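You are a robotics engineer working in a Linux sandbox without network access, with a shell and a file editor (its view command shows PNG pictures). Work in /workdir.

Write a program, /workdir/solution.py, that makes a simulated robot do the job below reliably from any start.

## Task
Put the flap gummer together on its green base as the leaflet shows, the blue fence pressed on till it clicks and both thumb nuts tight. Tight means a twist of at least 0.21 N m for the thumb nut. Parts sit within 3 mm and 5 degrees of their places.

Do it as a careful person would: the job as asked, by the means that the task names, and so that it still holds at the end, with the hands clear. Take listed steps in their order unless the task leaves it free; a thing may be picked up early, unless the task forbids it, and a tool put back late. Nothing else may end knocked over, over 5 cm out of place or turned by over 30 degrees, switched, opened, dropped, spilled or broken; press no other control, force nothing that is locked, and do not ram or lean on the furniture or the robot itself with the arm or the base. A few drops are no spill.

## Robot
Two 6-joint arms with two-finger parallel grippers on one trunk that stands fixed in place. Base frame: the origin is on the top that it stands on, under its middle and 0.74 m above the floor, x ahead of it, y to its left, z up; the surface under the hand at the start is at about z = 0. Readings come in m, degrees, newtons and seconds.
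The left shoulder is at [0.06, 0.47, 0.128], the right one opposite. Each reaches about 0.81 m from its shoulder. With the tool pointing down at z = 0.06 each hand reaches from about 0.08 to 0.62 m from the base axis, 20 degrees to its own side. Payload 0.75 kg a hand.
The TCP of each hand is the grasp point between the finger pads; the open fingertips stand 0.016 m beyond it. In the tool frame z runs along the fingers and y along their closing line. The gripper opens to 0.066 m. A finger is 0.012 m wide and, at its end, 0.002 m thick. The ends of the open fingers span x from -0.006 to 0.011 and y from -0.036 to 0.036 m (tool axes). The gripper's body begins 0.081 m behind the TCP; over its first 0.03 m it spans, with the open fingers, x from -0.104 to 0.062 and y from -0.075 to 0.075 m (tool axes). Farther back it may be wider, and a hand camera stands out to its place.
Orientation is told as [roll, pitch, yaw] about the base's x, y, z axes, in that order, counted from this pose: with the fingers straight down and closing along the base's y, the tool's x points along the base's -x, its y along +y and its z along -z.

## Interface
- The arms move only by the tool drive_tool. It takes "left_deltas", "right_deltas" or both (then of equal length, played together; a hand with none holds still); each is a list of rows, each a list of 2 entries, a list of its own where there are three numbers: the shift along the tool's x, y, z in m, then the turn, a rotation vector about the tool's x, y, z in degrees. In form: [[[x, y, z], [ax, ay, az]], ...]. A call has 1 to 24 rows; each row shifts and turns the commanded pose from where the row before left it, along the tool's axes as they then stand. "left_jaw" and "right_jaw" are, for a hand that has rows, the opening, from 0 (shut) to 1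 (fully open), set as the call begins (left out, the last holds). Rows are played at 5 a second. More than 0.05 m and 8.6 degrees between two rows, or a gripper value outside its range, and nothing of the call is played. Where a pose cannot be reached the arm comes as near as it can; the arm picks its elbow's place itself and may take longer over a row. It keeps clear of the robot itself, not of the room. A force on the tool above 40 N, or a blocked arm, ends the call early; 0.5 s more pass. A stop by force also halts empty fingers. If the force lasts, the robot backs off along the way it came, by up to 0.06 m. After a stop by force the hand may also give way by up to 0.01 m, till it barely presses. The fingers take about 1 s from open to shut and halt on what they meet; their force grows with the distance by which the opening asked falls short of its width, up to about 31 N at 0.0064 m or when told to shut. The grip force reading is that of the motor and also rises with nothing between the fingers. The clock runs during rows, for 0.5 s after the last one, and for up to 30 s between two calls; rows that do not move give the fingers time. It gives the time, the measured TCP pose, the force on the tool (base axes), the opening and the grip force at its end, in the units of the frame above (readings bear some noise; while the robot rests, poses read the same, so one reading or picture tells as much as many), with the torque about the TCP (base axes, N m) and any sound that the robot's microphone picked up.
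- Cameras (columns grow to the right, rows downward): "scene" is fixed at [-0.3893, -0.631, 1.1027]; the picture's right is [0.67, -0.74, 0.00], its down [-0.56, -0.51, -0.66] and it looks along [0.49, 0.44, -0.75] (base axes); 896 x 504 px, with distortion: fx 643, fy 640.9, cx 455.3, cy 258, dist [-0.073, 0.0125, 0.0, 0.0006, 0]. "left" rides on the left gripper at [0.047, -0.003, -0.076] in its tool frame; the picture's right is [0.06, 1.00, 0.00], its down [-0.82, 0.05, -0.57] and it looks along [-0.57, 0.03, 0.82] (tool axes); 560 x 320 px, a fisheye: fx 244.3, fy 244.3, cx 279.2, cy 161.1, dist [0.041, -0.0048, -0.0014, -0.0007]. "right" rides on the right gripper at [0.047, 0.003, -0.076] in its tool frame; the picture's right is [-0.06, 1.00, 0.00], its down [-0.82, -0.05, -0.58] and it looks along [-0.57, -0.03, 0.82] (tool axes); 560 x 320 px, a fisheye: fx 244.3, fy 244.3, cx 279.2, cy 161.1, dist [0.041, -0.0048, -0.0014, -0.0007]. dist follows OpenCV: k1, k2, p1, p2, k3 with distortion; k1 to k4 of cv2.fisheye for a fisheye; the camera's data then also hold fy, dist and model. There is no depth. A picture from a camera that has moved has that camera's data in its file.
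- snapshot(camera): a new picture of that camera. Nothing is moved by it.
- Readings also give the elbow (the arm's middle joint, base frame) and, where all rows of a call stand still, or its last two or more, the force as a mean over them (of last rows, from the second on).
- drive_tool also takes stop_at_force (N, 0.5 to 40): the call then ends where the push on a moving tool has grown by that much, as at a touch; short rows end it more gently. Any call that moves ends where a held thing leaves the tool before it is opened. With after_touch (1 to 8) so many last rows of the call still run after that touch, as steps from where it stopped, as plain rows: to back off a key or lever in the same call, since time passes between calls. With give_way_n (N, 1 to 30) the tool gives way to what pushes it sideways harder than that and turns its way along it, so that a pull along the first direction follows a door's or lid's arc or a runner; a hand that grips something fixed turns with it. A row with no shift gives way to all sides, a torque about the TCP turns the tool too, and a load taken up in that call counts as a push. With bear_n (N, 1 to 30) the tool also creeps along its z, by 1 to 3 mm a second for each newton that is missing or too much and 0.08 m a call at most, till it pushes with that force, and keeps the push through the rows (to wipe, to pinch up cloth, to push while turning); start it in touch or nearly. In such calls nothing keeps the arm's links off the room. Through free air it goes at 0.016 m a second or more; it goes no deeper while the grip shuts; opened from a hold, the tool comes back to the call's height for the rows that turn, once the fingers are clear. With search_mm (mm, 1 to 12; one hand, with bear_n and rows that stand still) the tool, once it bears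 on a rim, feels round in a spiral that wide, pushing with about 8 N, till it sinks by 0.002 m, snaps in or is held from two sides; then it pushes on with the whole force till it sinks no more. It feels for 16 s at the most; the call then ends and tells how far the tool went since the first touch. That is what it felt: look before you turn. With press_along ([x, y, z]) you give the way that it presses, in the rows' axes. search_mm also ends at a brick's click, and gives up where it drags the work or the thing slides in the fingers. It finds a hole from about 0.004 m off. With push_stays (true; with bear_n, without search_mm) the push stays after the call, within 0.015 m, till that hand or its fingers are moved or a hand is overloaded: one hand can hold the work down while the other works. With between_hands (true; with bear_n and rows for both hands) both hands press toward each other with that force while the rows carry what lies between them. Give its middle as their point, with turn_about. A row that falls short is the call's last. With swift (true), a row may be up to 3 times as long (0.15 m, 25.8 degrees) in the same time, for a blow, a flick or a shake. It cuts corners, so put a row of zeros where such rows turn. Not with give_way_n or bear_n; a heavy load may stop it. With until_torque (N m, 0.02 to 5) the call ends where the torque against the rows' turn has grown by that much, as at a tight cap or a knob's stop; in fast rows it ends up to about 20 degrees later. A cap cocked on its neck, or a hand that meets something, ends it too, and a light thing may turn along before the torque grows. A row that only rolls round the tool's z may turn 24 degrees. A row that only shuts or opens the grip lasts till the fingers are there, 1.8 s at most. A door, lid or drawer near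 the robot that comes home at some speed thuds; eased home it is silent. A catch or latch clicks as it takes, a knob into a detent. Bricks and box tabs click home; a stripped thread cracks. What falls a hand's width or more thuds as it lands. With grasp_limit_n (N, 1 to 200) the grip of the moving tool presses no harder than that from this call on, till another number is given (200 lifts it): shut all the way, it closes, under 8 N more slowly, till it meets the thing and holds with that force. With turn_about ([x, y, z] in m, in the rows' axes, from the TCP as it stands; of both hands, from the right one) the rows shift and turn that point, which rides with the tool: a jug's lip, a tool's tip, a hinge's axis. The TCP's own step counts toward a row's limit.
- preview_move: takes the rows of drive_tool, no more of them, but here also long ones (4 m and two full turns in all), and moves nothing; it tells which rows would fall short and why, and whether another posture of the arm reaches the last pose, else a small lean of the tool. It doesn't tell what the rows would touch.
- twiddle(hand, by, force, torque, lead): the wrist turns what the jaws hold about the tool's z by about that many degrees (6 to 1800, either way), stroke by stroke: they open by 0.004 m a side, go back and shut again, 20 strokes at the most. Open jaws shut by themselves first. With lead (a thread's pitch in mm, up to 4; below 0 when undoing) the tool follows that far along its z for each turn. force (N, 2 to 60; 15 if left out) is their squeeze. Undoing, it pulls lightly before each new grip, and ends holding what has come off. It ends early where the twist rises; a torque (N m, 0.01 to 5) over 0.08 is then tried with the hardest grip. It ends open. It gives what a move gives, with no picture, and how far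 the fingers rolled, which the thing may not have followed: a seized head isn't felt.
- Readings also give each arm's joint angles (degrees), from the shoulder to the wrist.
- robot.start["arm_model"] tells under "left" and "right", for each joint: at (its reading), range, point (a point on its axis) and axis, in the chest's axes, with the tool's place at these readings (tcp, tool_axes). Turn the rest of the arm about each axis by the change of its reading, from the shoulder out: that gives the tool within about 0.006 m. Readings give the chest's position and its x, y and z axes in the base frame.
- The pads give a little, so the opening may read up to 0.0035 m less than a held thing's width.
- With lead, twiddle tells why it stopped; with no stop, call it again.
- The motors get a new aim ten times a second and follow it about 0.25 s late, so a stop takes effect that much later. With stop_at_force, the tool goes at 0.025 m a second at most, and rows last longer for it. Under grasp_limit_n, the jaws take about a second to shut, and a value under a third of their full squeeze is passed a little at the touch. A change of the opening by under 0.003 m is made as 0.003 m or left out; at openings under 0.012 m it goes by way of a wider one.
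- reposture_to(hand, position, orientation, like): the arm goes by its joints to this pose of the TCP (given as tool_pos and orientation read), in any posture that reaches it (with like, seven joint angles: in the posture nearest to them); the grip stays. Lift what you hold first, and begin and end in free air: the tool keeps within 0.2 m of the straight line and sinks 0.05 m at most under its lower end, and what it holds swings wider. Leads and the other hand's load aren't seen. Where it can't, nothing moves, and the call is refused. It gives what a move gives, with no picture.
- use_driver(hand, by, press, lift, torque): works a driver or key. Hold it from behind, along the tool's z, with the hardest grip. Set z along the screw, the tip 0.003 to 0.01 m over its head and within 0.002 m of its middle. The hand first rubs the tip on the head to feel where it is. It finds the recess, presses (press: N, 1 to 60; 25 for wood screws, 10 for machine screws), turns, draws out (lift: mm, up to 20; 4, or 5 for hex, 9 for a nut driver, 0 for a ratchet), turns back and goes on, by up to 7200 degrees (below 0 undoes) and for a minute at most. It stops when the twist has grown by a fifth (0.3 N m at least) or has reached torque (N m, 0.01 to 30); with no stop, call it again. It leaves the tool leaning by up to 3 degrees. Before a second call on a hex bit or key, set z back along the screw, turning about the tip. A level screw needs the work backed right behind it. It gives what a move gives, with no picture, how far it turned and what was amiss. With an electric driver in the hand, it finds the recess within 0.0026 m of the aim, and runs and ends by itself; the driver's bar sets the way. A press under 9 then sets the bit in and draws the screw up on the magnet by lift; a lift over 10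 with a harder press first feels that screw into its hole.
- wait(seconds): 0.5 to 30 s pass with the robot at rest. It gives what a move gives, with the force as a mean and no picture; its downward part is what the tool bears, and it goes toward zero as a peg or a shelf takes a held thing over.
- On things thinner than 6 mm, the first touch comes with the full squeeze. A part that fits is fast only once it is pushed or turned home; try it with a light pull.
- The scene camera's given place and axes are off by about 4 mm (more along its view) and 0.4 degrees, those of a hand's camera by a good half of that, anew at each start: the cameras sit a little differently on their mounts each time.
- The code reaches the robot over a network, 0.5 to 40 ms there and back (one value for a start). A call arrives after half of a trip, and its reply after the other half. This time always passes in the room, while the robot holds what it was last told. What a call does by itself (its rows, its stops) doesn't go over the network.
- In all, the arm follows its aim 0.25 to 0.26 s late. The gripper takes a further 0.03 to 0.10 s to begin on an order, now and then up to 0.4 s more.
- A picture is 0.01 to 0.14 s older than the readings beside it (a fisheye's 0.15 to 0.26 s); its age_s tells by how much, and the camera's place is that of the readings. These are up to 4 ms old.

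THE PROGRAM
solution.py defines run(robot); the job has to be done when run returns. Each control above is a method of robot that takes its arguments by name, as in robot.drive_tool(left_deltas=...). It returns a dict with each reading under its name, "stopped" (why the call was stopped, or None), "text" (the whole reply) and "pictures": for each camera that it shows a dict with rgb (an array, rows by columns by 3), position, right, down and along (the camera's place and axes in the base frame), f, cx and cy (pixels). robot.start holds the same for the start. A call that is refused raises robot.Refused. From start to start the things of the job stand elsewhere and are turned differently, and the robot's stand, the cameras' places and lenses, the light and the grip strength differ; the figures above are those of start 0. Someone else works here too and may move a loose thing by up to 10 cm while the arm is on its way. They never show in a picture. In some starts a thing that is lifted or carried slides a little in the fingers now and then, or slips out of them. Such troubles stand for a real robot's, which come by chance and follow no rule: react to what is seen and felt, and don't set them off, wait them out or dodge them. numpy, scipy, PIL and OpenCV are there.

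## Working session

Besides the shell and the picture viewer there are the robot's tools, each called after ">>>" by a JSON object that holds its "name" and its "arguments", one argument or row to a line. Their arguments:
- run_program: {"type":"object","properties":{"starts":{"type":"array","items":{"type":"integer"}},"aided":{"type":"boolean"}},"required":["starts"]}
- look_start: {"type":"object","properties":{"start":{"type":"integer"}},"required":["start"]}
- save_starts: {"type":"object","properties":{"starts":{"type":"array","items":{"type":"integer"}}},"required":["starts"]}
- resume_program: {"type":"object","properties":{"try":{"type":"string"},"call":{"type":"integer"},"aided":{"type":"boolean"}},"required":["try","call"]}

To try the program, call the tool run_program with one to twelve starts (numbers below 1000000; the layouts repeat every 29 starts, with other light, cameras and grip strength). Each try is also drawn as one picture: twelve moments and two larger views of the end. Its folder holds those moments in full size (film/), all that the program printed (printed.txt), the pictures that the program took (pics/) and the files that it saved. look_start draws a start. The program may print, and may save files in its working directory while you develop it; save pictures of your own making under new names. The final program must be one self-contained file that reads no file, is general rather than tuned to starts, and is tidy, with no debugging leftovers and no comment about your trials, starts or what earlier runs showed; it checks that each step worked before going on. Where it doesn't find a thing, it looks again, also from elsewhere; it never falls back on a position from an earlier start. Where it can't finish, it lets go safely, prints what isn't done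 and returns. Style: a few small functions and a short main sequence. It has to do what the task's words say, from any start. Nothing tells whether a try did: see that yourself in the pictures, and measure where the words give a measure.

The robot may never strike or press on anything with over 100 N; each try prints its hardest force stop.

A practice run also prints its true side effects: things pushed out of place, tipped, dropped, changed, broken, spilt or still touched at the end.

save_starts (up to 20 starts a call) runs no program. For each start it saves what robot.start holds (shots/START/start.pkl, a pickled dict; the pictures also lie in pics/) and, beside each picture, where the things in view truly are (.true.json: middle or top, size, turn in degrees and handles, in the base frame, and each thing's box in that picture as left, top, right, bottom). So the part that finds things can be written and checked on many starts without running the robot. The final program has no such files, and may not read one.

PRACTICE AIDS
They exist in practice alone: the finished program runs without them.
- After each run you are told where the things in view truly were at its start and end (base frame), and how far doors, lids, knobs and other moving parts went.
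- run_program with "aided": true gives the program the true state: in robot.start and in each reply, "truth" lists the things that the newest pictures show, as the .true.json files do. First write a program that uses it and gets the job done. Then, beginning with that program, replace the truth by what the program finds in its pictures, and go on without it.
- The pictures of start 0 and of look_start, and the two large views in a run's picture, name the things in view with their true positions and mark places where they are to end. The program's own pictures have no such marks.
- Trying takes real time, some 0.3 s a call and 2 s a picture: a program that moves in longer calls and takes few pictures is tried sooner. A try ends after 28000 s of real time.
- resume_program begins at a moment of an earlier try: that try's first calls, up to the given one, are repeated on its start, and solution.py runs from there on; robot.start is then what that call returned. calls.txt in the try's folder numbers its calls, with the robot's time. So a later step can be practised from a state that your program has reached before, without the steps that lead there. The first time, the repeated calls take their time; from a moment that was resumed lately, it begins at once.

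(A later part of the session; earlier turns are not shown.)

```bash
cd /workdir && cat x3.py | head -60; cut -c1-330 runs/009_start0/printed.txt | head -50;  cut -c1-250 runs/011_start0/printed.txt | grep -i -m12 "reach\|short"
```

```text
def run(robot):
    L, R = Arm(robot, 'left'), Arm(robot, 'right')
    L.command, R.command = L.read, R.read
    L.offsets = np.array([-0.6, 0.1, 0.3, 1.8, 0.7, -3., 0.3]) * DEG; R.offsets = np.array([1.2, 0.2, -0.1, -2.9, 0.3, 2.3, 0.1]) * DEG
    base = flat(.309, -.001)
    L.swing(flat(.34, .4, .26) @ DOWN)
    a = R
    placed = []
    for part, seat, G in ((flat(.33, -.198, 0, 156 * DEG - np.pi), flat(0, -.072, .012), flat(.014, 0, .0365 + .016 - .010) @ DOWN),
                          (flat(.193, -.211, 0, 14 * DEG), flat(0, .072, .012), flat(.010, 0, .0365 + .016 - .014) @ DOWN)):
        a.swing(up(part @ G, .16), jaw=.04)
        a.swing(up(part @ G, .07), hold=1)
        for h in (.035, .015):
            f = fit_part(a.look(), BLOCK, part); show('part %.2f' % f.share, inv(part) @ f.pose); part = f.pose
            a.glide(up(part @ G, h), hold=1)
        f = fit_part(a.look(), BLOCK, part); show('part %.2f' % f.share, inv(part) @ f.pose); part = f.pose
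        a.glide(part @ G, row=4 * MM)
        a.play([], hold=5, jaw=0); print('width', a.width, a.reply[a.side + '_grasp_force'])
        held = inv(a.tool) @ part
        a.glide(up(a.tool, .05), row=.015, hold=1)
        v = a.look(); f = fit_pose(v, [(BLOCK.shape, a.tool @ held)], spread(2, 2)); show('held %.2f' % f.share, G @ inv(a.tool) @ f.pose); held = inv(a.tool) @ f.pose
        a.swing(up(a.tool, .11))
        top = .127 - seat[2, 3]
        a.swing(up(base @ seat @ inv(held), top + .04), hold=1)
        for h in (.025, .012, .005, .003):
            v = a.look()
            f = fit_pose(v, [(BLOCK.shape, a.tool @ held)], spread(1, 1), coarse=False); show('held %.2f' % f.share, G @ inv(a.tool) @ f.pose); held = inv(a.tool) @ f.pose
            f = fit_pose(v, [(BASE.shape, base)], spread(4, 1), [(BLOCK.shape, a.tool @ held)], coarse=h > .02); show('base %.2f' % f.share, inv(base) @ f.pose); base = f.pose
            show('  part in seat', inv(base @ seat) @ a.tool @ held)
            a.glide(up(base @ seat @ inv(held), top + h), row=4 * MM, hold=1)
        v = a.look(); show('  part in seat', inv(base @ seat) @ a.tool @ held)
        a.raw([ZERO] * 8, bear_n=6, search_mm=4)
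        show('  part in seat', inv(base @ seat) @ a.tool @ held)
        print(robot.preview_move(**{a.side + '_deltas': [ZERO]}))
        a.play([], hold=1); v = a.look()
        f = fit_pose(v, [(BLOCK.shape, a.tool @ held)], spread(1, 1), coarse=False); show('held %.2f' % f.share, G @ inv(a.tool) @ f.pose); held = inv(a.tool) @ f.pose
        for k in range(2):
            a.raw([ZERO] * 24, bear_n=6)
            show('  part in seat', inv(base @ seat) @ a.tool @ held)
        v = a.look()
        a.raw([ZERO] * 4, right_jaw=.5)
        a.command = a.read
        a.glide(up(a.tool, .03), hold=1)
        a.glide(up(a.tool, .11), row=.02, hold=1); v = a.look()
part 0.92 [-1.7 -3.  -0.6] [-0.11 -0.14 -0.01]
   glide 6 miss [ 0.6 -0.4  0. ] [ 0.1  -0.08  0.42] lag [-0.04  0.33  0.66 -0.05 -0.26  0.07] F [1.4, 0.3, 2.3]
part 0.86 [ 0.9  0.5 -0.8] [-0.05 -0.87 -0.04]
   glide 3 miss [ 0.1 -1.4  0.5] [0.2  0.26 0.01] lag [ 0.43  0.42  0.71 -0.37 -0.62  0.51] F [0.5, 0.0, 2.0]
part 0.84 [ 0.5 -0.5  0.4] [ 0.01 -0.8   0.07]
   glide 4 miss [ 0.9  0.5 -0.5] [-0.07  0.12  0.04] lag [ 0.55  0.37  0.67 -0.54 -0.44  0.71] F [0.7, 0.7, 2.7]
width 0.0173 31.1
   glide 4 miss [-1.7 -0.5 -4.2] [0.7  0.49 0.27] lag [ 0.28 -0.94 -0.42 -0.05  0.01 -0.4 ] F [0.4, -0.8, -3.6]
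held 0.61 [-1.2 -0.3  1.9] [-0.17  1.26  0.2 ]
held 0.50 [-1.3 -0.2  1.9] [-0.05  1.54  0.17]
base 0.95 [-0.9 -1.4 -0. ] [-0.36  0.17  0.18]
  part in seat [ -1.4  -2.8 153.1] [ 0.31 -0.05 -0.74]
   glide 4 miss [ 2.1 -0.4 -4.9] [ 0.77  0.01 -0.29] lag [ 0.25  0.16  0.45  0.24 -0.27 -0.2 ] F [-0.7, -1.0, 0.9]
held 0.49 [-1.6 -0.1  2.2] [0.02 1.9  0.19]
base 0.95 [-0.2 -0.5 -0.1] [-0.15  0.09 -0.01]
  part in seat [  1.4  -2.1 135.5] [-0.52  0.26  0.32]
   glide 3 miss [ 1.  -0.  -5.4] [0.53 0.27 0.05] lag [ 0.36 -0.98  0.23  0.3  -0.09  0.18] F [4.9, 4.9, 1.0]
held 0.51 [-1.8 -0.   2.3] [0.11 2.17 0.2 ]
base 0.93 [-0.1  0.4  0.2] [0.05 0.06 0.03]
  part in seat [ -0.1  -1.7 121.8] [-0.46  0.53 -0.11]
   glide 1 miss [ 0.9 -0.2 -0.7] [ 0.27 -0.23  0.12] lag [ 0.35 -1.13  0.43  0.16 -0.23  0.01] F [4.8, 7.6, 1.6]
held 0.50 [-1.9  0.   2.3] [0.2  2.19 0.17]
base 0.92 [0.3 0.8 0.1] [ 0.17 -0.11  0.02]
  part in seat [ -0.1  -1.6 119.1] [-0.27 -0.07 -0.11]
   glide 1 miss [ 0.8 -0.4  1.4] [ 0.14 -0.19  0.06] lag [ 0.34 -1.06  0.61  0.41 -0.47 -0.23] F [3.6, 3.4, 0.6]
  part in seat [  0.5  -1.5 119.3] [-0.16 -0.14 -0.09]
RAW {'bear_n': 6, 'search_mm': 4} 
      t: 37.8 | right_tool_pos: [0.323, -0.073, 0.1038] | right_orientation: [2.5, -0.9, 1.2] | right_contact_force: [0.7, 0.2, 1.7] | right_mean force: [1.2, 0.38, 4.35] | right_wrist_torque: [-0.03, 0.06, -0.05] | right_width: 0.0173 | right_grasp_force: 31.0 | the right tool went since the first touch: [0.0002, -0.0009, -0.04
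  part in seat [ 0.   0.3 49.1] [ 1.12 -0.95  0.87]
{'stopped': None, 'text': 'every row is in reach', 'every row is in reach': '', 'truth': [{'name': 'paste pan', 'centre': [0.393, 0.221, 0.011], 'size': [0.1, 0.052, 0.022], 'yaw': -101.0, 'tilt': 0, 'foot_top_z': [0.0, 0.022]}, {'name': 'bearing block', 'centre': [0.193, -0.211, 0.018], 'size': [0.018, 0.056, 0.036], 'yaw': -76
held 0.41 [-2.9  0.2  2.2] [0.28 3.68 0.16]
RAW {'bear_n': 6} 
      t: 43.9 | right_tool_pos: [0.3236, -0.0728, 0.0551] | right_orientation: [2.2, -0.7, 1.1] | right_contact_force: [-0.4, -0.8, 4.4] | right_mean force: [0.52, -0.89, 4.67] | right_wrist_torque: [-0.4, -0.02, -0.01] | right_width: 0.0173 | right_grasp_force: 31.3
  part in seat [-0.9  0.8  0.3] [0.94 0.83 1.12]
RAW {'bear_n': 6} 
      t: 49.2 | right_tool_pos: [0.3236, -0.0728, 0.055] | right_orientation: [2.2, -0.8, 1.2] | right_contact_force: [-0.2, -2.6, 6.6] | right_mean force: [-0.41, -2.4, 7.58] | right_wrist_torque: [-0.24, -0.1, -0.05] | right_width: 0.0173 | right_grasp_force: 31.4
  part in seat [-0.8  0.8  0.2] [0.94 0.73 1.22]
RAW {'right_jaw': 0.5} 
      t: 50.8 | right_tool_pos: [0.3241, -0.0716, 0.0551] | right_orientation: [2.5, -0.9, 1.1] | right_contact_force: [0.8, -0.6, 8.3] | right_mean force: [0.16, -1.47, 7.54] | right_wrist_torque: [0.19, -0.14, -0.08] | right_width: 0.0331 | right_grasp_force: 0.2
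   glide 4 miss [ -2.8  -3.8 -13.2] [1.38 1.11 0.07] lag [ 0.03 -1.46 -1.15 -0.16  0.33 -0.22] F [1.1, 0.1, -2.8]
   glide 6 miss [-1.2  1.2  2.2] [-0.49  0.11 -0.34] lag [-0.02 -1.28 -1.01 -0.19  0.35  0.08] F [-1.0, -0.4, -3.0]
part 0.80 [-4.2 -2.1  1.6] [0.06 0.61 0.01]
   glide 5 miss [-2.4 -0.3 -4.1] [-0.04  0.19  0.01] lag [-0.03  0.12 -0.31 -0.03  0.62  0.31] F [0.4, -0.2, 1.1]
part 0.82 [ 0.9  0.3 -1.3] [ 0.03 -0.49 -0.04]
   glide 3 miss [-1.3 -1.2 -3.7] [ 0.29  0.36 -0.02] lag [-0.06 -0.06 -0.01 -0.26  0.14  0.43] F [0.6, -0.1, 2.1]
part 0.63 [ 0.3  0.1 -0.2] [ 0.   -0.33  0.02]
   glide 3 miss [-1.4 -0.5 -3.3] [ 0.12  0.47 -0.04] lag [ 0.18 -0.1   0.12 -0.63  0.11  0.76] F [1.4, 0.8, 2.3]
width 0.0169 31.0
   glide 4 miss [-2.3 -4.2 -6.2] [1.21 0.65 0.  ] lag [-0.14 -0.99 -1.   -0.08  0.5   0.16] F [0.7, -0.5, -3.7]
held 0.45 [3.1 0.2 3.9] [ 0.26 -1.95 -0.25]
{'stopped': None, 'text': "left hand would fall short: row 5, 6, 7, 8, 9, 10, 11 (row 5: the arm would meet the robot's body; short by 0.005 m and 1.0 degrees; no clear posture reaches the last pose from here)", 'left hand would fall short': "row 5, 
```

```bash
cd /workdir && cat build.sh && wc -l src/*.py && cat src/a_geometry.py src/b_parts.py
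```

```text
#!/bin/sh
cd /workdir
if [ "$1" = final ]; then cat src/*.py | grep -v '# dev$' > solution.py; else cat src/*.py spy.py "$@" > solution.py; fi
python -c "import ast;ast.parse(open('/workdir/solution.py').read())"
  178 src/a_geometry.py
  143 src/b_parts.py
  316 src/c_vision.py
  273 src/d_arm.py
   61 src/e_room.py
  248 src/f_bench.py
  151 src/g_plan.py
  370 src/h_handling.py
 1740 total
from contextlib import suppress
from functools import cached_property

import cv2
import numpy as np
from scipy.optimize import least_squares
from scipy.sparse.csgraph import dijkstra
from scipy.spatial.transform import Rotation

MM = 1e-3
DEG = np.pi / 180
UP = np.array([0.0, 0.0, 1.0])
DOWN = np.diag([-1.0, 1.0, -1.0, 1.0])
inv = np.linalg.inv
norm = np.linalg.norm


class Trouble(Exception):
    """Something did not go as it should."""


# ---------------------------------------------------------------- poses

def pose(shift=(0, 0, 0), turn=(0, 0, 0)):
    """A 4 x 4 pose from a shift and a rotation vector."""
    T = np.eye(4)
    T[:3, :3] = cv2.Rodrigues(np.array(turn, float))[0]
    T[:3, 3] = shift
    return T


def flat(x=0.0, y=0.0, z=0.0, yaw=0.0):
    return pose((x, y, z), (0, 0, yaw))


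def tilted(roll=0.0, lean=0.0):
    return pose(turn=(roll * DEG, lean * DEG, 0))


def raised(T, height):
    return flat(z=height) @ T


def step(d):
    return pose(d[:3], d[3:])


def vector(T):
    """Shift and rotation vector of a pose, as six numbers."""
    return np.concatenate([T[..., :3, 3], Rotation.from_matrix(T[..., :3, :3]).as_rotvec()], -1)


def apply(T, points):
    return points @ T[:3, :3].T + T[:3, 3]


def unit(v):
    return v / np.maximum(norm(v, axis=-1, keepdims=True), 1e-12)


def heading(T):
    return np.arctan2(T[1, 0], T[0, 0])


def wrap(angle):
    return (angle + np.pi) % (2 * np.pi) - np.pi


# ---------------------------------------------------------------- shapes

def box(x0, x1, y0, y1, z0, z1, colour):
    ring = np.array([[x0, y0], [x1, y0], [x1, y1], [x0, y1]], float)
    return np.c_[ring, [z0] * 4], np.c_[ring, [z1] * 4], colour


def slab(length, width, z0, z1, colour):
    return box(-length / 2, length / 2, -width / 2, width / 2, z0, z1, colour)


def rod(x, y, z0, z1, r, colour, r1=None):
    """An upright cylinder or cone."""
    a = np.linspace(0, 2 * np.pi, 24 if r > 6 else 16, endpoint=False)
    ring = np.c_[np.cos(a), np.sin(a)] * (1 + 3.3 / len(a) ** 2)
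    return np.c_[ring * r + [x, y], a * 0 + z0], np.c_[ring * (r1 or r) + [x, y], a * 0 + z1], colour


def drum(x0, x1, r, colour):
    """A cylinder that lies along x."""
    low, high, _ = rod(0, 0, x0, x1, r, colour)
    return low[:, [2, 0, 1]], high[:, [2, 0, 1]], colour


def holes(x, z, r):
    """Two holes through a part of height z, at x and -x."""
    return [rod(at, 0, -0.05, z + 0.05, r, 'hole') for at in {x, -x}]


class Shape:
    """Convex solids, each given in mm by two rings of corners and a colour. Unless faceted, only its outline shows."""

    def __init__(self, *solids, faceted=True):
        self.faceted = faceted
        normals, offsets, ends, sides, self.first, owner = [], [], [], [], [], []
        for index, (low, high, _) in enumerate(solids):
            low, high = np.array(low) * MM, np.array(high) * MM
            n, k = len(low), len(owner)
            i = np.arange(n)
            j = np.roll(i, -1)
            caps = [np.cross(r - r[0], r[j] - r[0]).sum(0) for r in (low, high)]
            facing = unit(np.vstack([np.cross(high[j] - low, high - low[j]), caps]))
            middles = np.vstack([(low + high + low[j] + high[j]) / 4, low.mean(0), high.mean(0)])
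            facing *= np.sign(((middles - middles[-2:].mean(0)) * facing).sum(1))[:, None]
            normals.append(facing)
            offsets.append((middles * facing).sum(1))
            ends.append(np.stack([np.vstack([low, high, low]), np.vstack([low[j], high[j], high])], 1))
            sides.append(k + np.c_[np.r_[i, i, i], np.r_[i * 0 + n, i * 0 + n + 1, np.roll(i, 1)]])
            self.first.append(k)
            owner += [index] * (n + 2)
        self.normals, self.offsets = np.vstack(normals), np.concatenate(offsets)
        self.ends, self.sides, self.owner = np.vstack(ends), np.vstack(sides), np.array(owner)
        self.colours = [solid[2] for solid in solids]
        self.bores = np.array(self.colours) == 'hole'
        self.crease = self.normals[self.sides].prod(1).sum(1) < 0.8
        self.low, self.high = self.ends.min((0, 1)), self.ends.max((0, 1))
        corners = [np.vstack(solid[:2]) * MM for solid in solids if solid[2] != 'hole']
        self.boxes = np.array([[c.min(0), c.max(0)] for c in corners])

    def cast(self, eye, rays, pierced):
        """Distance along each ray to the shape (inf for a miss), and the face that it meets. Pierced, its holes are open."""
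        depth, face = np.full(len(rays), np.inf), np.zeros(len(rays), int)
        rays = np.where(abs(rays) < 1e-9, 1e-9, rays)
        bounds = (np.array([self.low, self.high]) - eye)[:, None] / rays
        near = np.flatnonzero(bounds.min(0).max(1) < bounds.max(0).min(1))
        slope = (rays[near] @ self.normals.T).astype(np.float32) + np.float32(1e-12)
        t = (self.offsets - self.normals @ eye).astype(np.float32) / slope
        entering = np.where(slope < 0, t, -np.inf)
        enter = np.maximum.reduceat(entering, self.first, axis=1)
        leave = np.minimum.reduceat(np.where(slope > 0, t, np.inf), self.first, axis=1)
        enter[(enter > leave) | (enter < 0)] = np.inf
        first = enter.argmin(1)[:, None]
        out = np.take_along_axis(leave, first, 1)
        wall = np.where((enter < out) & (leave > out), out, np.inf).min(1)
        depth[near] = np.where(self.bores[first[:, 0]] & pierced, wall, enter.min(1))
        face[near] = np.where(self.owner == first, entering, -np.inf).argmax(1)
        return depth, face

    def outline(self, eye):
        """Numbers of the edges that can show from this eye: creases and silhouettes."""
        front = (self.normals @ eye > self.offsets)[self.sides]
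        bore = self.bores[self.owner[self.sides[:, 0]]]
        return np.flatnonzero((self.crease & (front.any(1) | bore)) | ((front[:, 0] != front[:, 1]) & ~bore))

    @cached_property
    def dots(self):
        """Points that fill the shape's boxes."""
        grids = [np.meshgrid(*(np.linspace(a, b, int((b - a) / 0.02) + 2) for a, b in zip(*ends))) for ends in self.boxes]
        return np.vstack([np.stack(grid, -1).reshape(-1, 3) for grid in grids])


class Thing:
    """A shape at a place, to be given a berth of pad."""

    def __init__(self, shape, T, pad=0.0):
        self.shape, self.pose, self.pad = shape, T, pad


def clearance(balls, radii, things, most=0.04):
    """The least gap between each set of balls and some things."""
    points, radii = balls.reshape(-1, 3).astype(np.float32), np.broadcast_to(radii, balls.shape[:-1]).ravel()
    gap = np.full(len(points), most)
    for thing in things:
        shape, local = thing.shape, apply(inv(thing.pose).astype(np.float32), points)
        x, y, z = np.maximum(np.float32(shape.low) - local, local - np.float32(shape.high)).T
        near = np.flatnonzero(np.maximum(np.maximum(x, y), z) < radii + thing.pad + gap)
        out = np.maximum(shape.boxes[:, 0] - local[near, None], local[near, None] - shape.boxes[:, 1])
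        distance = (norm(np.maximum(out, 0), axis=-1) + np.minimum(out.max(-1), 0)).min(1)
        gap[near] = np.minimum(gap[near], distance - radii[near] - thing.pad)
    return gap.reshape(balls.shape[:-1]).min(-1)


# ---------------------------------------------------------------- the kit

# Red, green and blue against the table; how far an edge can be relied on; how much hue and brightness vary.
COLOURS = {
    'table': (1.0, 1.0, 1.0, 1.0, 0.02, 0.5), 'hole': (0.22, 0.21, 0.21, 0.9, 0.1, 1.0),
    'green': (0.34, 0.46, 0.48, 1.0, 0.045, 0.6), 'white': (1.12, 1.15, 1.24, 0.8, 0.022, 0.35),
    'black': (0.32, 0.34, 0.39, 1.0, 0.05, 0.7), 'blue': (0.4, 0.58, 1.0, 1.0, 0.12, 0.9),
    'brass': (0.95, 0.77, 0.33, 1.0, 0.11, 0.9), 'red': (0.88, 0.37, 0.36, 1.0, 0.08, 0.7),
    'brown': (0.75, 0.55, 0.41, 1.0, 0.04, 0.5), 'grey': (0.7, 0.76, 0.89, 0.9, 0.028, 0.45),
    'alloy': (1.13, 1.19, 1.35, 0.5, 0.028, 0.45), 'steel': (0.9, 0.93, 1.0, 0.2, 0.1, 1.0),
    'wood': (1.0, 0.82, 0.68, 0.9, 0.04, 0.5), 'finger': (0.24, 0.24, 0.27, 0.99, 0.1, 1.0),
}
SHADED_TABLE = (0.82, 0.82, 0.82, 1.0)
BOTH = (1, -1)
LEANS = (0, *(s * lean for lean in (6, 13, 20, 27, 34, 41, 48, 54) for s in BOTH))


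def finger_shape(width):
    solids = []
    for s in BOTH:
        y = s * (width / 2 / MM + np.array([0, 0.8, 4.2, 26.9, 6.1, 24.2]))
        solids.append(([(8.3, y[0], 16), (8.3, y[1], 16), (-1.6, y[1], 16), (-1.6, y[0], 16)],
                       [(20.7, y[2], -45), (20.7, y[3], -45), (-19, y[3], -45), (-19, y[2], -45)], 'finger'))
        low, high, _ = drum(y[4], y[5], 9.75, 'finger')
        solids.append((*(ring[:, [1, 0, 2]] + [18.2, 0, -51.2] for ring in (low, high)), 'finger'))
        solids.append(box(-21, 22, y[2] + s, y[5], -80, -45, 'finger'))
    return Shape(*solids, faceted=False)


def pin(x, y, z0, z1):
    return rod(x, y, z0, z1 - 2, 4, 'steel'), rod(x, y, z1 - 2, z1, 4, 'steel', 2.5)


def base_shape():
    solids = [slab(174.7, 198.4, 0, 12, 'green')]
    for s in BOTH:
        solids += [box(-12, 12, s * 98, s * 122, 0, 8, 'green'), box(-11.5, 11.5, s * 51.3, s * 54.3, 12, 16.5, 'green'),
                   *pin(19, s * 72, 12, 129), *pin(-19, s * 72, 12, 100)]
        for t in BOTH:
            solids += [rod(t * 60, s * 40, 12, 52, 7.8, 'green'), *pin(t * 60, s * 40, 52, 61),
                       box(t * 27.5, t * 30.5, s * 22, s * 40, 12, 16.5, 'green')]
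    return Shape(*solids)


def pan_shape():
    corners = [(s * x, t * y) for s, t in ((1, 1), (-1, 1), (-1, -1), (1, -1))
               for x, y in ((50, 21.5), (48.7, 24.7), (45.5, 26))[::s * t]]
    return Shape((np.c_[corners, [0] * 12], np.c_[corners, [22] * 12], 'brass'), faceted=False)


def block_shape():
    cheeks = [box(s * 4.3, s * 28, -9, 9, 27.5, 36.5, 'white') for s in BOTH]
    for _, top, _ in cheeks:
        top[[0, 3], 0] *= 1.55
    return Shape(slab(56, 18, 0, 27.5, 'white'), *cheeks, *holes(19, 36.5, 4.6))


def roller_shape(colour, radius, *more):
    axles = [drum(s * a, s * b, r, 'steel') for s in BOTH for a, b, r in ((40, 83, 4), (58.4, 61.6, 6.6))]
    return Shape(drum(-40, 40, radius, colour), *axles, *more, faceted=False)


def grip_pose(x, depth, across, roll, lean, yaw, off_axis=3):
    """The tool's pose on a part, with the fingertips reaching down to a height; in mm and degrees."""
    height = depth + 6 * np.cos(lean * DEG) + 5 * abs(np.sin(lean * DEG)) + 31 * abs(np.sin(roll * DEG))
    return (flat(x * MM, 0, height * MM, across * DEG) @ tilted(roll) @ tilted(lean=lean) @ flat(yaw=yaw * DEG)
            @ DOWN @ pose((-off_axis * MM, 0, -10 * MM)))


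class Kind:
    """A kind of part, in mm. Its frame has x along it and lies in its underside; a roller's lies on its axis.

    face: length, width and height of what shows from above. holes: their distance from the middle.
    depth: how low the fingertips go. along: where they may, the best place first.
    ends: place, depth and width of grips along its length. symmetry: in how many turns it looks the same.
    mark: the core of what tells one end from the other.
    """

    def __init__(self, name, count, shape, face, depth=0, along=(0,), ends=(), holes=None, symmetry=2, mark=None):
        self.name, self.count, self.shape, self.holes, self.symmetry, self.mark = name, count, shape, holes, symmetry, mark
        self.face, self.colour, self.rise = np.array(face) * MM, shape.colours[0], max(-shape.boxes[0, 0, 2], 0)
        self.rolls, width = self.rise > 0, 2 * shape.boxes[0, 1, 1] / MM
        rolls = (0, -13, 13, -26, 26, -39, 39) if self.rolls else (0,)
        self.turns = np.array([tilted(roll) @ flat(yaw=2 * np.pi * k / symmetry) for roll in rolls for k in range(symmetry)])
        self.turn_merit = -(np.repeat(rolls, symmetry) / 20) ** 2
        places = [(x, depth, 0, 0, width) for x in along] + [(x, low, 90, 0, span) for x, low, span in ends]
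        places += [(x, 0.5, 0, roll, width) for x in along for roll in (-7.5, -4, 4, 7.5) if face[0] > 120]
        x, depth, across, roll, width, lean, yaw = np.array([(*at, lean, yaw) for at in places for lean in LEANS for yaw in (0, 180)]).T
        self.grips = np.array([grip_pose(*row, 3 if symmetry < 3 else 1) for row in zip(x, depth, across, roll, lean, yaw)])
        self.widths = width * MM
        self.merit = -np.where(across, 2 + abs(x) / 5, (abs(x - along[0]) / 15) ** 1.5) - (lean / 13) ** 2 - abs(roll)
        self.seating = np.flatnonzero((across == 0) & (roll == 0) & (abs(x) < 35) & (abs(lean) <= (30 if symmetry < 3 else 0)))


WIDE = (0, -15, 15, -30, 30, -45, 45, -58, 58)
BASE = Kind('base', 1, base_shape(), (175, 198, 12))
POSTS = Shape(*(box(-24, 24, s * 66, s * 78, 0, 129, 'steel') for s in BOTH))
REST = Kind('roller rest', 1, Shape(slab(164, 120, 0, 6, 'wood'), *(box(s * 67, s * 77, -60, 60, 6, 34, 'wood') for s in BOTH)),
            (164, 120, 6))
PAN = Kind('paste pan', 1, pan_shape(), (100, 52, 14), 13, (0, -12, 12, -24, 24, -36, 36), [(49, 7, 2), (-49, 7, 2)])
BLOCK = Kind('bearing block', 4, block_shape(), (56, 18, 36.5), 25, (16, 11), [(0, 17, 56)], 19)
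GUMMER = Kind('gumming roller', 1, roller_shape('brass', 18, drum(87, 100, 21, 'black')), (80, 36, 22), -3.5,
              (5, -8, 18, -20, 30), symmetry=1, mark=Shape(drum(92, 95, 13, 'black')))
RUBBER = Kind('rubber roller', 1, roller_shape('red', 18), (80, 36, 22), -7, WIDE[:5])
FEED = Kind('feed board', 1, Shape(slab(140, 48, 0, 10, 'brown'), *holes(40, 10, 4.5), *(rod(58, s * 13, 10, 20, 3, 'steel') for s in BOTH)),
            (140, 48, 10), 2, WIDE, holes=40, symmetry=1, mark=Shape(*(rod(58, s * 13, 13, 17, 1, 'steel') for s in BOTH)))
DELIVERY = Kind('delivery board', 1, Shape(slab(140, 48, 0, 10, 'grey'), *holes(40, 10, 4.5)), (140, 48, 10), 2, WIDE, holes=40)
FENCE = Kind('paper fence', 1, Shape(slab(44, 14, 0, 16, 'blue'), *holes(13, 16, 3.4)), (44, 14, 16), 4, (0,), [(0, 4, 44)], 13)
CAP = Kind('bearing cap', 2, Shape(slab(56, 18, 0, 16, 'black'), *holes(19, 16, 4.6)), (56, 18, 16), 3.5, (14, 7), [(0, 3.5, 56)], 19)
BAR = Kind('tie bar', 1, Shape(slab(176, 24, 0, 10, 'alloy'), *holes(72, 10, 4.5)), (176, 24, 10), 2, WIDE, holes=72)
NUT = Kind('thumb nut', 2, Shape(rod(0, 0, 3.6, 15, 15.15, 'brass'), rod(0, 0, 0, 3.6, 8, 'brass'), *holes(0, 15, 4.15), faceted=False),
           (27, 27, 15), 3.5, holes=0, symmetry=12)
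KINDS = (GUMMER, RUBBER, PAN, FEED, DELIVERY, BAR, BLOCK, CAP, FENCE, NUT, REST)


class Seat:
    """A part's place on the base, in mm and degrees.

    entry: how far above it the part first meets its guides. stop: where it stops by itself.
    aside: how far it is drawn along y as it goes down, to pass a roller's collar.
    """

    def __init__(self, kind, x, y, z, yaw, entry, stop=0, aside=0):
        self.kind, self.pose, self.entry, self.stop = kind, flat(x * MM, y * MM, z * MM, yaw * DEG), entry * MM, stop * MM
        self.aim = flat(0, aside * MM, self.stop)
        self.hover = max(self.entry + 0.025, (0.145 if kind.rolls else 0.09) - z * MM)


LEAFLET = (
    Seat(PAN, 0, 0, 12, 90, 5),
    *(Seat(BLOCK, 0, s * 72, 12, 0, 117) for s in BOTH),
    Seat(GUMMER, 0, 0, 43.5, -90, 12),
    Seat(FEED, -60, 0, 52, 90, 9),
    Seat(DELIVERY, 60, 0, 52, 90, 9),
    Seat(FENCE, -60, 58, 62, 0, 10, 3),
    *(Seat(BLOCK, 0, s * 72, 48.5, 0, 80.5, aside=s * 3) for s in BOTH),
    Seat(RUBBER, 0, 0, 80, 90, 12),
    *(Seat(CAP, 0, s * 72, 85, 0, 44) for s in BOTH),
    Seat(BAR, 19, 0, 101, 90, 28),
    *(Seat(NUT, 19, s * 72, 111, 0, 18, 7) for s in BOTH),
)
```

```bash
cd /workdir && cat src/c_vision.py
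```

```text
# ---------------------------------------------------------------- pictures

class View:
    """A picture, scaled so that the table reads (1, 1, 1), with its camera and what hides parts of it."""

    def __init__(self, picture, camera, hiding=()):
        self.pose, self.hiding = camera, list(hiding)
        self.focal = np.array([picture['f'], picture['fy']])
        self.centre = np.array([picture['cx'], picture['cy']])
        self.dist, self.fisheye = np.array(picture['dist'], float), picture['model'] == 'fisheye'
        self.rgb, self.range = picture['rgb'], 0.6 if self.fisheye else 3.0
        self.size = np.array(self.rgb.shape[1::-1])
        self.image = self.rgb.astype(np.float32) / self.table_colour()
        self.slopes = {}

    def lens(self, square):
        k = self.dist if self.fisheye else np.r_[self.dist[[0, 1, 4]], 0]
        return 1 + square * (k[0] + square * (k[1] + square * (k[2] + square * k[3])))

    def project(self, points):
        """Pixels of points in the room."""
        X = (points - self.pose[:3, 3]) @ self.pose[:3, :3]
        r = np.hypot(X[..., 0], X[..., 1]) + 1e-9
        off_axis = np.minimum(np.arctan2(r, X[..., 2]), 1.5 if self.fisheye else 1.0)
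        a = off_axis if self.fisheye else np.tan(off_axis)
        return X[..., :2] * (a * self.lens(a * a) / r)[..., None] * self.focal + self.centre

    def rays(self, pixels):
        m = (pixels - self.centre) / self.focal
        a = r = norm(m, axis=-1) + 1e-9
        for _ in range(4):
            a = r / self.lens(np.minimum(a * a, 2.2))
        a = a if self.fisheye else np.arctan(a)
        return np.concatenate([m * (np.sin(a) / r)[..., None], np.cos(a)[..., None]], -1) @ self.pose[:3, :3].T

    def ground(self, pixels, z=0.0):
        """Where the rays of these pixels meet the level z."""
        rays, eye = self.rays(pixels), self.pose[:3, 3]
        return eye + rays * ((z - eye[2]) / np.minimum(rays[..., 2], -0.02))[..., None]

    def inside(self, pixels, margin=3):
        within = ((pixels >= margin) & (pixels < self.size - 1 - margin)).all(-1)
        return within & (norm(pixels - self.centre, axis=-1) < 276 - margin) if self.fisheye else within

    def grid(self, gap):
        return np.stack(np.meshgrid(*(np.arange(0, n, gap) for n in self.size)), -1)

    def table_colour(self):
        spots = self.ground(self.grid(4))
        rgb = self.rgb[::4, ::4].astype(np.float32) + 1
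        tint = rgb[..., 2] / rgb[..., 0]
        likely = (abs(spots[..., 0] - 0.27) < 0.33) & (abs(spots[..., 1]) < 0.7) & (tint > 0.62) & (tint < 1.0)
        likely &= rgb[..., 1] > 0.62 * np.percentile(rgb[..., 1], 92)
        return np.median(rgb[likely] if likely.sum() > 50 else rgb.reshape(-1, 3), axis=0)

    @cached_property
    def clear(self):
        """Which pixels show the room, and not the fingers or the lens's rim."""
        pixels = self.grid(4).astype(float) + 1.5
        hidden = self.trace(self.rays(pixels).reshape(-1, 3), self.hiding)[1].reshape(pixels.shape[:2]) >= 0
        hidden = cv2.dilate((hidden | ~self.inside(pixels, 0)).astype(np.uint8), np.ones((3, 3)))
        return cv2.resize(1 - hidden, tuple(self.size), interpolation=cv2.INTER_NEAREST).astype(np.float32)

    def slope(self, blur):
        """Colour gradients along the columns and rows, scaled to the height of a step."""
        if blur not in self.slopes:
            soft = cv2.GaussianBlur(self.image, (0, 0), blur) * np.hypot(blur, 1.3) * 2.5 / 8
            self.slopes[blur] = np.stack([cv2.Sobel(soft, -1, 1, 0), cv2.Sobel(soft, -1, 0, 1)], 2)
        return self.slopes[blur]

    def trace(self, rays, bodies):
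        """For each ray: the distance to the nearest body, that body's number, its colour and its normal."""
        depth, which = np.full(len(rays), np.inf), np.full(len(rays), -1)
        colour, normal = np.tile(SHADED_TABLE, (len(rays), 1)), np.tile(UP, (len(rays), 1))
        for index, (shape, T) in enumerate(bodies):
            d, face = shape.cast(apply(inv(T), self.pose[:3, 3]), rays @ T[:3, :3], T[2, 3] > 0.02)
            hit = d < depth
            depth[hit], which[hit] = d[hit], index
            colour[hit] = np.array([COLOURS[name][:4] for name in shape.colours])[shape.owner[face[hit]]]
            normal[hit] = shape.normals[face[hit]] @ T[:3, :3].T if shape.faceted else UP
        colour[:, :3] *= 0.68 + 0.32 * normal[:, 2:]
        return depth, which, colour, normal


class Edges:
    """Points along the visible edges of some bodies, with the step in colour to expect across each."""

    def __init__(self, view, bodies, around=(), gap=2.5, most=900):
        eye = view.pose[:3, 3]
        ends = np.vstack([apply(T, shape.ends[shape.outline(apply(inv(T), eye))]) for shape, T in bodies])
        tips = view.project(ends)
        length = np.minimum(norm(tips[:, 1] - tips[:, 0], axis=1), 500)
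        total = np.r_[0, np.cumsum(length)]
        marks = np.arange(gap / 2, total[-1], max(gap, total[-1] / most / 3))
        i = np.searchsorted(total, marks) - 1
        along = ends[i, 1] - ends[i, 0]
        points = ends[i, 0] + along * ((marks - total[i]) / length[i])[:, None]
        keep = view.inside(view.project(points))
        points, along = points[keep], along[keep]
        pixels = view.project(points)
        across = unit(view.project(points + 1e-3 * along) - pixels)[:, ::-1] * [1, -1]
        rays = view.rays(pixels + np.array([0, -1, 1])[:, None, None] * across).reshape(-1, 3)
        depth, which, colour, normal = (a.reshape(3, len(points), *a.shape[1:])
                                        for a in view.trace(rays, [*bodies, *around]))
        distance = norm(points - eye, axis=1)
        ours = (which >= 0) & (which < len(bodies))
        keep = (depth[0] > distance - 1.2 * MM) & ours[1:].any(0) & (ours | (depth > distance - 4 * MM)).all(0)
        change = colour[2, :, :3] - colour[1, :, :3]
        keep &= (norm(change, axis=1) > 0.12) | ((normal[1] * normal[2]).sum(1) < 0.7)
        for margin in (-3, 3):
            keep[keep] = view.trace(view.rays(pixels[keep] + margin * across[keep]), view.hiding)[1] < 0
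        self.points, self.pixels, self.across = points[keep], pixels[keep], across[keep]
        change = change[keep]
        self.expected = unit(change - 0.7 * change.mean(1, keepdims=True))
        self.height = (change * self.expected).sum(1)
        self.sure = np.minimum(self.height / 0.18, 1) * colour[1:, keep, 3].min(0)
        shaded = self.points[:, 2] < min(ends[..., 2].min() + 2.5 * MM, 9 * MM)
        self.weight = np.where(shaded, 0.25, 1.0) * (self.sure + 0.2)

    def response(self, steps):
        """How well measured colour steps (edge by sample by 3) fit the expected ones."""
        signed = (steps * self.expected[:, None]).sum(-1)
        return self.sure[:, None] * signed + (1 - self.sure[:, None]) * norm(steps, axis=-1)

    def motion(self, view, frame):
        """Pixel shifts of the points for each of the six small motions of a frame."""
        local = apply(inv(frame), self.points)
        moved = [view.project(apply(frame @ step(d), local)) for d in np.eye(6) * 1e-5]
        return (np.stack(moved, -1) - self.pixels[..., None]) / 1e-5

    def match(self, view, reach):
        """Distance across each edge to the step that fits best, and that step's height."""
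        offsets = np.arange(-reach - 0.5, reach + 0.51, 0.5)
        where = (self.pixels[:, None] + offsets[:, None] * self.across[:, None]).astype(np.float32)
        slopes = view.slope(0.8)
        steps = sum(cv2.remap(slopes[:, :, k], where, None, cv2.INTER_CUBIC) * self.across[:, k, None, None]
                    for k in (0, 1))
        g = np.maximum(self.response(steps), 0)
        before, here, after = g[:, :-2], g[:, 1:-1], g[:, 2:]
        peaks = ((here >= before) & (here > after)) * here
        best = (np.sqrt(peaks) * np.exp(-0.8 * (offsets[1:-1] / reach) ** 2)).argmax(1)
        fine = 0.25 * (before - after) / np.minimum(before - 2 * here + after, -1e-6)
        rows = np.arange(len(best))
        return offsets[1:-1][best] + np.clip(fine[rows, best], -0.3, 0.3), peaks[rows, best]


def spread(shift, turn):
    """The covariance of a pose that may be off by so many mm and degrees, about or along each axis."""
    return np.diag(np.r_[np.ones(3) * shift * MM, np.ones(3) * turn * DEG] ** 2)


def seen_from(T, doubt):
    """The covariance of a frame's pose, turned into that of a frame that rides on it at T."""
    slopes = vector(inv(T) @ np.array([step(d) for d in np.eye(6) * 1e-4]) @ T).T / 1e-4
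    return slopes @ doubt @ slopes.T


class Fit:
    """A fitted pose with its information matrix, the edge points, and which and what share of them agree."""

    def __init__(self, T, information=np.zeros((6, 6)), points=np.zeros((1, 3)), agree=np.zeros(1, bool), weights=None):
        self.pose, self.information, self.points, self.agree = T, information, points, agree
        self.share, self.count = np.average(agree, weights=weights), agree.sum()


def search_edges(view, edges, frame, doubt):
    """The small motion of a frame that lays the edges best on the picture, by sampling ever more narrowly."""
    random = np.random.default_rng(0)
    pick = np.sort(random.permutation(len(edges.points))[:260])
    motion, sure = edges.motion(view, frame)[pick], edges.sure[pick, None]
    height, across = edges.height[pick, None], edges.across[pick]
    mean, root = np.zeros(6), np.linalg.cholesky(doubt)
    for count in (1500, 700, 400, 300, 300):
        blur = np.clip(np.median(norm(motion @ root, axis=(1, 2))) / 4, 1, 4).round()
        tries = np.vstack([mean, mean + random.normal(size=(count, 6)) @ root.T])
        at = edges.pixels[pick, :, None] + motion @ tries.T
        u, v = (np.clip(at[:, k] + 0.5, 0, view.size[k] - 1).astype(int) for k in (0, 1))
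        steps = np.einsum('ptkc,pk->ptc', view.slope(blur)[v, u], across.astype(np.float32))
        signed = np.einsum('ptc,pc->pt', steps, edges.expected[pick])
        response = sure * signed + (1 - sure) * norm(steps, axis=-1)
        weight = np.sqrt(height + 0.1) * edges.weight[pick, None]
        score = (weight * np.tanh(1.5 * response / (height + 0.15))).sum(0) / weight.sum()
        score -= 0.004 * (tries @ inv(doubt) * tries).sum(1)
        best = tries[np.argsort(-score)[:count // 40]]
        mean = best[:3].mean(0)
        root = np.linalg.cholesky(0.9 * np.cov(best.T) + 0.1 * root @ root.T)
    return best[0]


def fit_pose(view, bodies, doubt, around=(), coarse=True):
    """Move bodies together till their edges lie on the picture. doubt: the covariance of the first one's pose."""
    first = frame = bodies[0][1]
    for reach in ((None, 3.5, 2.5, 2.0) if coarse else (3.5, 2.5, 2.0)):
        edges = Edges(view, [(shape, frame @ inv(first) @ T) for shape, T in bodies], around)
        if len(edges.points) < 12:
            return Fit(first)
        if reach is None:
            frame = frame @ step(search_edges(view, edges, frame, doubt))
            continue
        offset, height = edges.match(view, reach)
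        slope = np.einsum('pk,pkm->pm', edges.across, edges.motion(view, frame))
        weight, change = np.clip((height - 0.02) / 0.14, 0, 1) * edges.weight, np.zeros(6)
        prior, gone = inv(doubt), vector(inv(first) @ frame)
        for _ in range(8):
            robust = weight / (1 + ((offset - slope @ change) / (0.22 * reach)) ** 2)
            information = slope.T @ (slope * robust[:, None])
            change = np.linalg.solve(information + prior, slope.T @ (robust * offset) - prior @ gone)
        frame = frame @ step(change)
        agree = (abs(offset - slope @ change) < 1.0) & (height > 0.025 + 0.2 * edges.height * edges.sure)
        result = Fit(frame, information, edges.points, agree, edges.weight)
    return result


def likeness(image, name):
    """How well each pixel has a colour of the kit, from 0 to 1."""
    *colour, _, hue_range, light_range = COLOURS[name]
    total = image.sum(-1, keepdims=True) + 0.02
    hue = ((image / total - np.float32(colour) / sum(colour)) ** 2).sum(-1) / hue_range ** 2
    light = np.log(total[..., 0] / sum(colour)) ** 2 / light_range ** 2
    return 1 / (1 + (hue + light) ** 2)


def match_probes(probes, yaws, cell):
    """The best sum of probes (map, x, y, weight) about each cell of some maps, and the turn at which it comes."""
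    pad = int(max(np.hypot(x, y) for _, x, y, _ in probes) / cell) + 2
    padded = {id(layer): np.pad(layer.astype(np.float32), pad) for layer, *_ in probes}
    h, w = probes[0][0].shape
    best, turn = np.zeros((2, h, w), np.float32)
    for yaw in yaws:
        score = np.zeros_like(best)
        for layer, x, y, weight in probes:
            j, i = (apply(flat(yaw=yaw), np.array([x, y, 0]))[:2] / cell).round().astype(int) + pad
            cv2.scaleAdd(padded[id(layer)][i:i + h, j:j + w], weight, score, score)
        turn[score > best], best = yaw, np.maximum(best, score)
    return best, turn


def spot(view, kind, middle, reach, most=4, covers=()):
    """Likely poses, with scores, of a kind that lies within reach of a point: by its colour, outline and holes."""
    length, width, top = kind.face
    cell = 2.5 * MM if kind.holes is not None else width / 12
    steps = np.arange(-reach - length / 2, reach + length / 2, cell)
    cells = np.stack(np.meshgrid(middle[0] + steps, middle[1] + steps, top), -1)[:, :, 0].astype(np.float32)
    pixels = view.project(cells).astype(np.float32)
    clear = view.clear.copy()
    for shape, T in covers:
        cv2.fillConvexPoly(clear, cv2.convexHull(view.project(apply(T, shape.ends[:72, 0])).astype(np.int32)), 0)
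    seen = cv2.remap(clear, pixels, None, cv2.INTER_NEAREST) * (norm(cells - view.pose[:3, 3], axis=-1) < view.range)
    x, y, w, h = cv2.boundingRect(seen.astype(np.uint8))
    if min(w, h) < 8:
        return []
    cells, pixels, seen = (a[y:y + h, x:x + w] for a in (cells, pixels, seen))
    image = cv2.remap(view.image, pixels, None, cv2.INTER_LINEAR)
    like = (likeness(image, kind.colour) - 0.5) * seen
    face, rim = cv2.blur(like, (int(0.4 * width / cell) * 2 + 1,) * 2), cv2.blur(like, (3, 3))
    along, gap = np.linspace(-1, 1, int(length / width) + 1), 2.2 * cell
    probes = [(face, a * (length - width) / 2, 0, 1 / len(along)) for a in along]
    probes += [(rim, a * length * 0.4, s * (width / 2 + gap), -0.1) for a in (-1, 0, 1) for s in BOTH]
    probes += [(rim, s * (length / 2 + gap), t * width / 4, -0.1) for s in BOTH for t in BOTH]
    if kind.holes is not None:
        grey = image.mean(-1) + 0.03
        dots = 1 - grey / cv2.morphologyEx(grey, cv2.MORPH_CLOSE, cv2.getStructuringElement(cv2.MORPH_ELLIPSE, (7, 7)))
        dots = np.minimum(cv2.GaussianBlur(dots * seen, (0, 0), 1.0), 0.4)
        probes += [(dots, s * kind.holes * MM, 0, 0.6) for s in BOTH]
    yaws = np.linspace(-0.1, 0.1, 5) if kind is BASE else np.arange(0, np.pi, 3.5 * cell / length)
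    best, turn = match_probes(probes, yaws, cell)
    peaks = (best >= cv2.dilate(best, np.ones((9, 9)))) & (best > 0.3) & (norm(cells[..., :2] - middle[:2], axis=-1) < reach)
    found = sorted(zip(best[peaks], turn[peaks], cells[peaks]), key=lambda peak: -peak[0])[:most]
    return [(score, flat(*at[:2], kind.rise, yaw)) for score, yaw, at in found]


def showing(view, pixels, shape, T, around, name):
    """The picture at those of some pixels where a shape would show the colour of this name."""
    pixels = pixels[view.inside(pixels)]
    _, which, colour, _ = view.trace(view.rays(pixels), [(shape, T), *around, *view.hiding])
    shown = (which == 0) & (norm(unit(colour[:, :3]) - unit(np.array(COLOURS[name][:3])), axis=1) < 1e-3)
    u, v = pixels[shown].round().astype(int).T
    return view.image[v, u]


def colour_match(view, kind, T, around):
    """How well the picture has a part's colour where the part would show."""
    corners = view.project(apply(T, kind.shape.ends[:, 0]))
    pixels = np.stack(np.meshgrid(*np.linspace(corners.min(0), corners.max(0), 40).T), -1).reshape(-1, 2)
    like = likeness(showing(view, pixels, kind.shape, T, around, kind.colour), kind.colour)
    return like.sum() / max(len(like), 12)


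def marked(view, kind, T, around):
    """How surely the black knob or the steel pins at one end of a part show where they should: from -1 to 1."""
    pixels = view.project(apply(T, kind.mark.ends[:, 0]))
    red, green, blue = showing(view, pixels, kind.shape, T, around, kind.mark.colours[0]).T
    there, needed = (green < np.minimum(0.48, 1.2 * red), 0.55) if kind is GUMMER else (blue > 0.73 * red, 0.22)
    return np.clip(5 * (there - needed).sum(), -len(there), len(there)) / (len(there) + 0.3 * len(pixels))


def fit_part(view, kind, T, around=(), slide=4, depth=3, tilt=1):
    """Fit a part that lies near the pose T, and tell how well it has its colours."""
    doubt = spread([slide, slide, 1], [min(tilt, 2), tilt, 3.5])
    ray = unit(apply(inv(T), view.pose[:3, 3]))
    doubt[:3, :3] += np.outer(ray, ray) * (depth * MM / ray[2]) ** 2
    fit = fit_pose(view, [(kind.shape, T)], doubt, around)
    fit.colour = colour_match(view, kind, fit.pose, around)
    return fit


def fit_either_way(view, kind, T, around, *doubts):
    """Fit a part, and turn it round if its ends differ and show the other way round."""
    fit = fit_part(view, kind, T, around, *doubts)
    if kind.mark and fit.share > 0.45:
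        other = fit.pose @ flat(yaw=np.pi)
        if marked(view, kind, other, around) > marked(view, kind, fit.pose, around) + 0.3:
            say('   other way round') if doubts[0] != 4 else 0  # dev
            return fit_part(view, kind, other, around, *doubts)
    return fit
```

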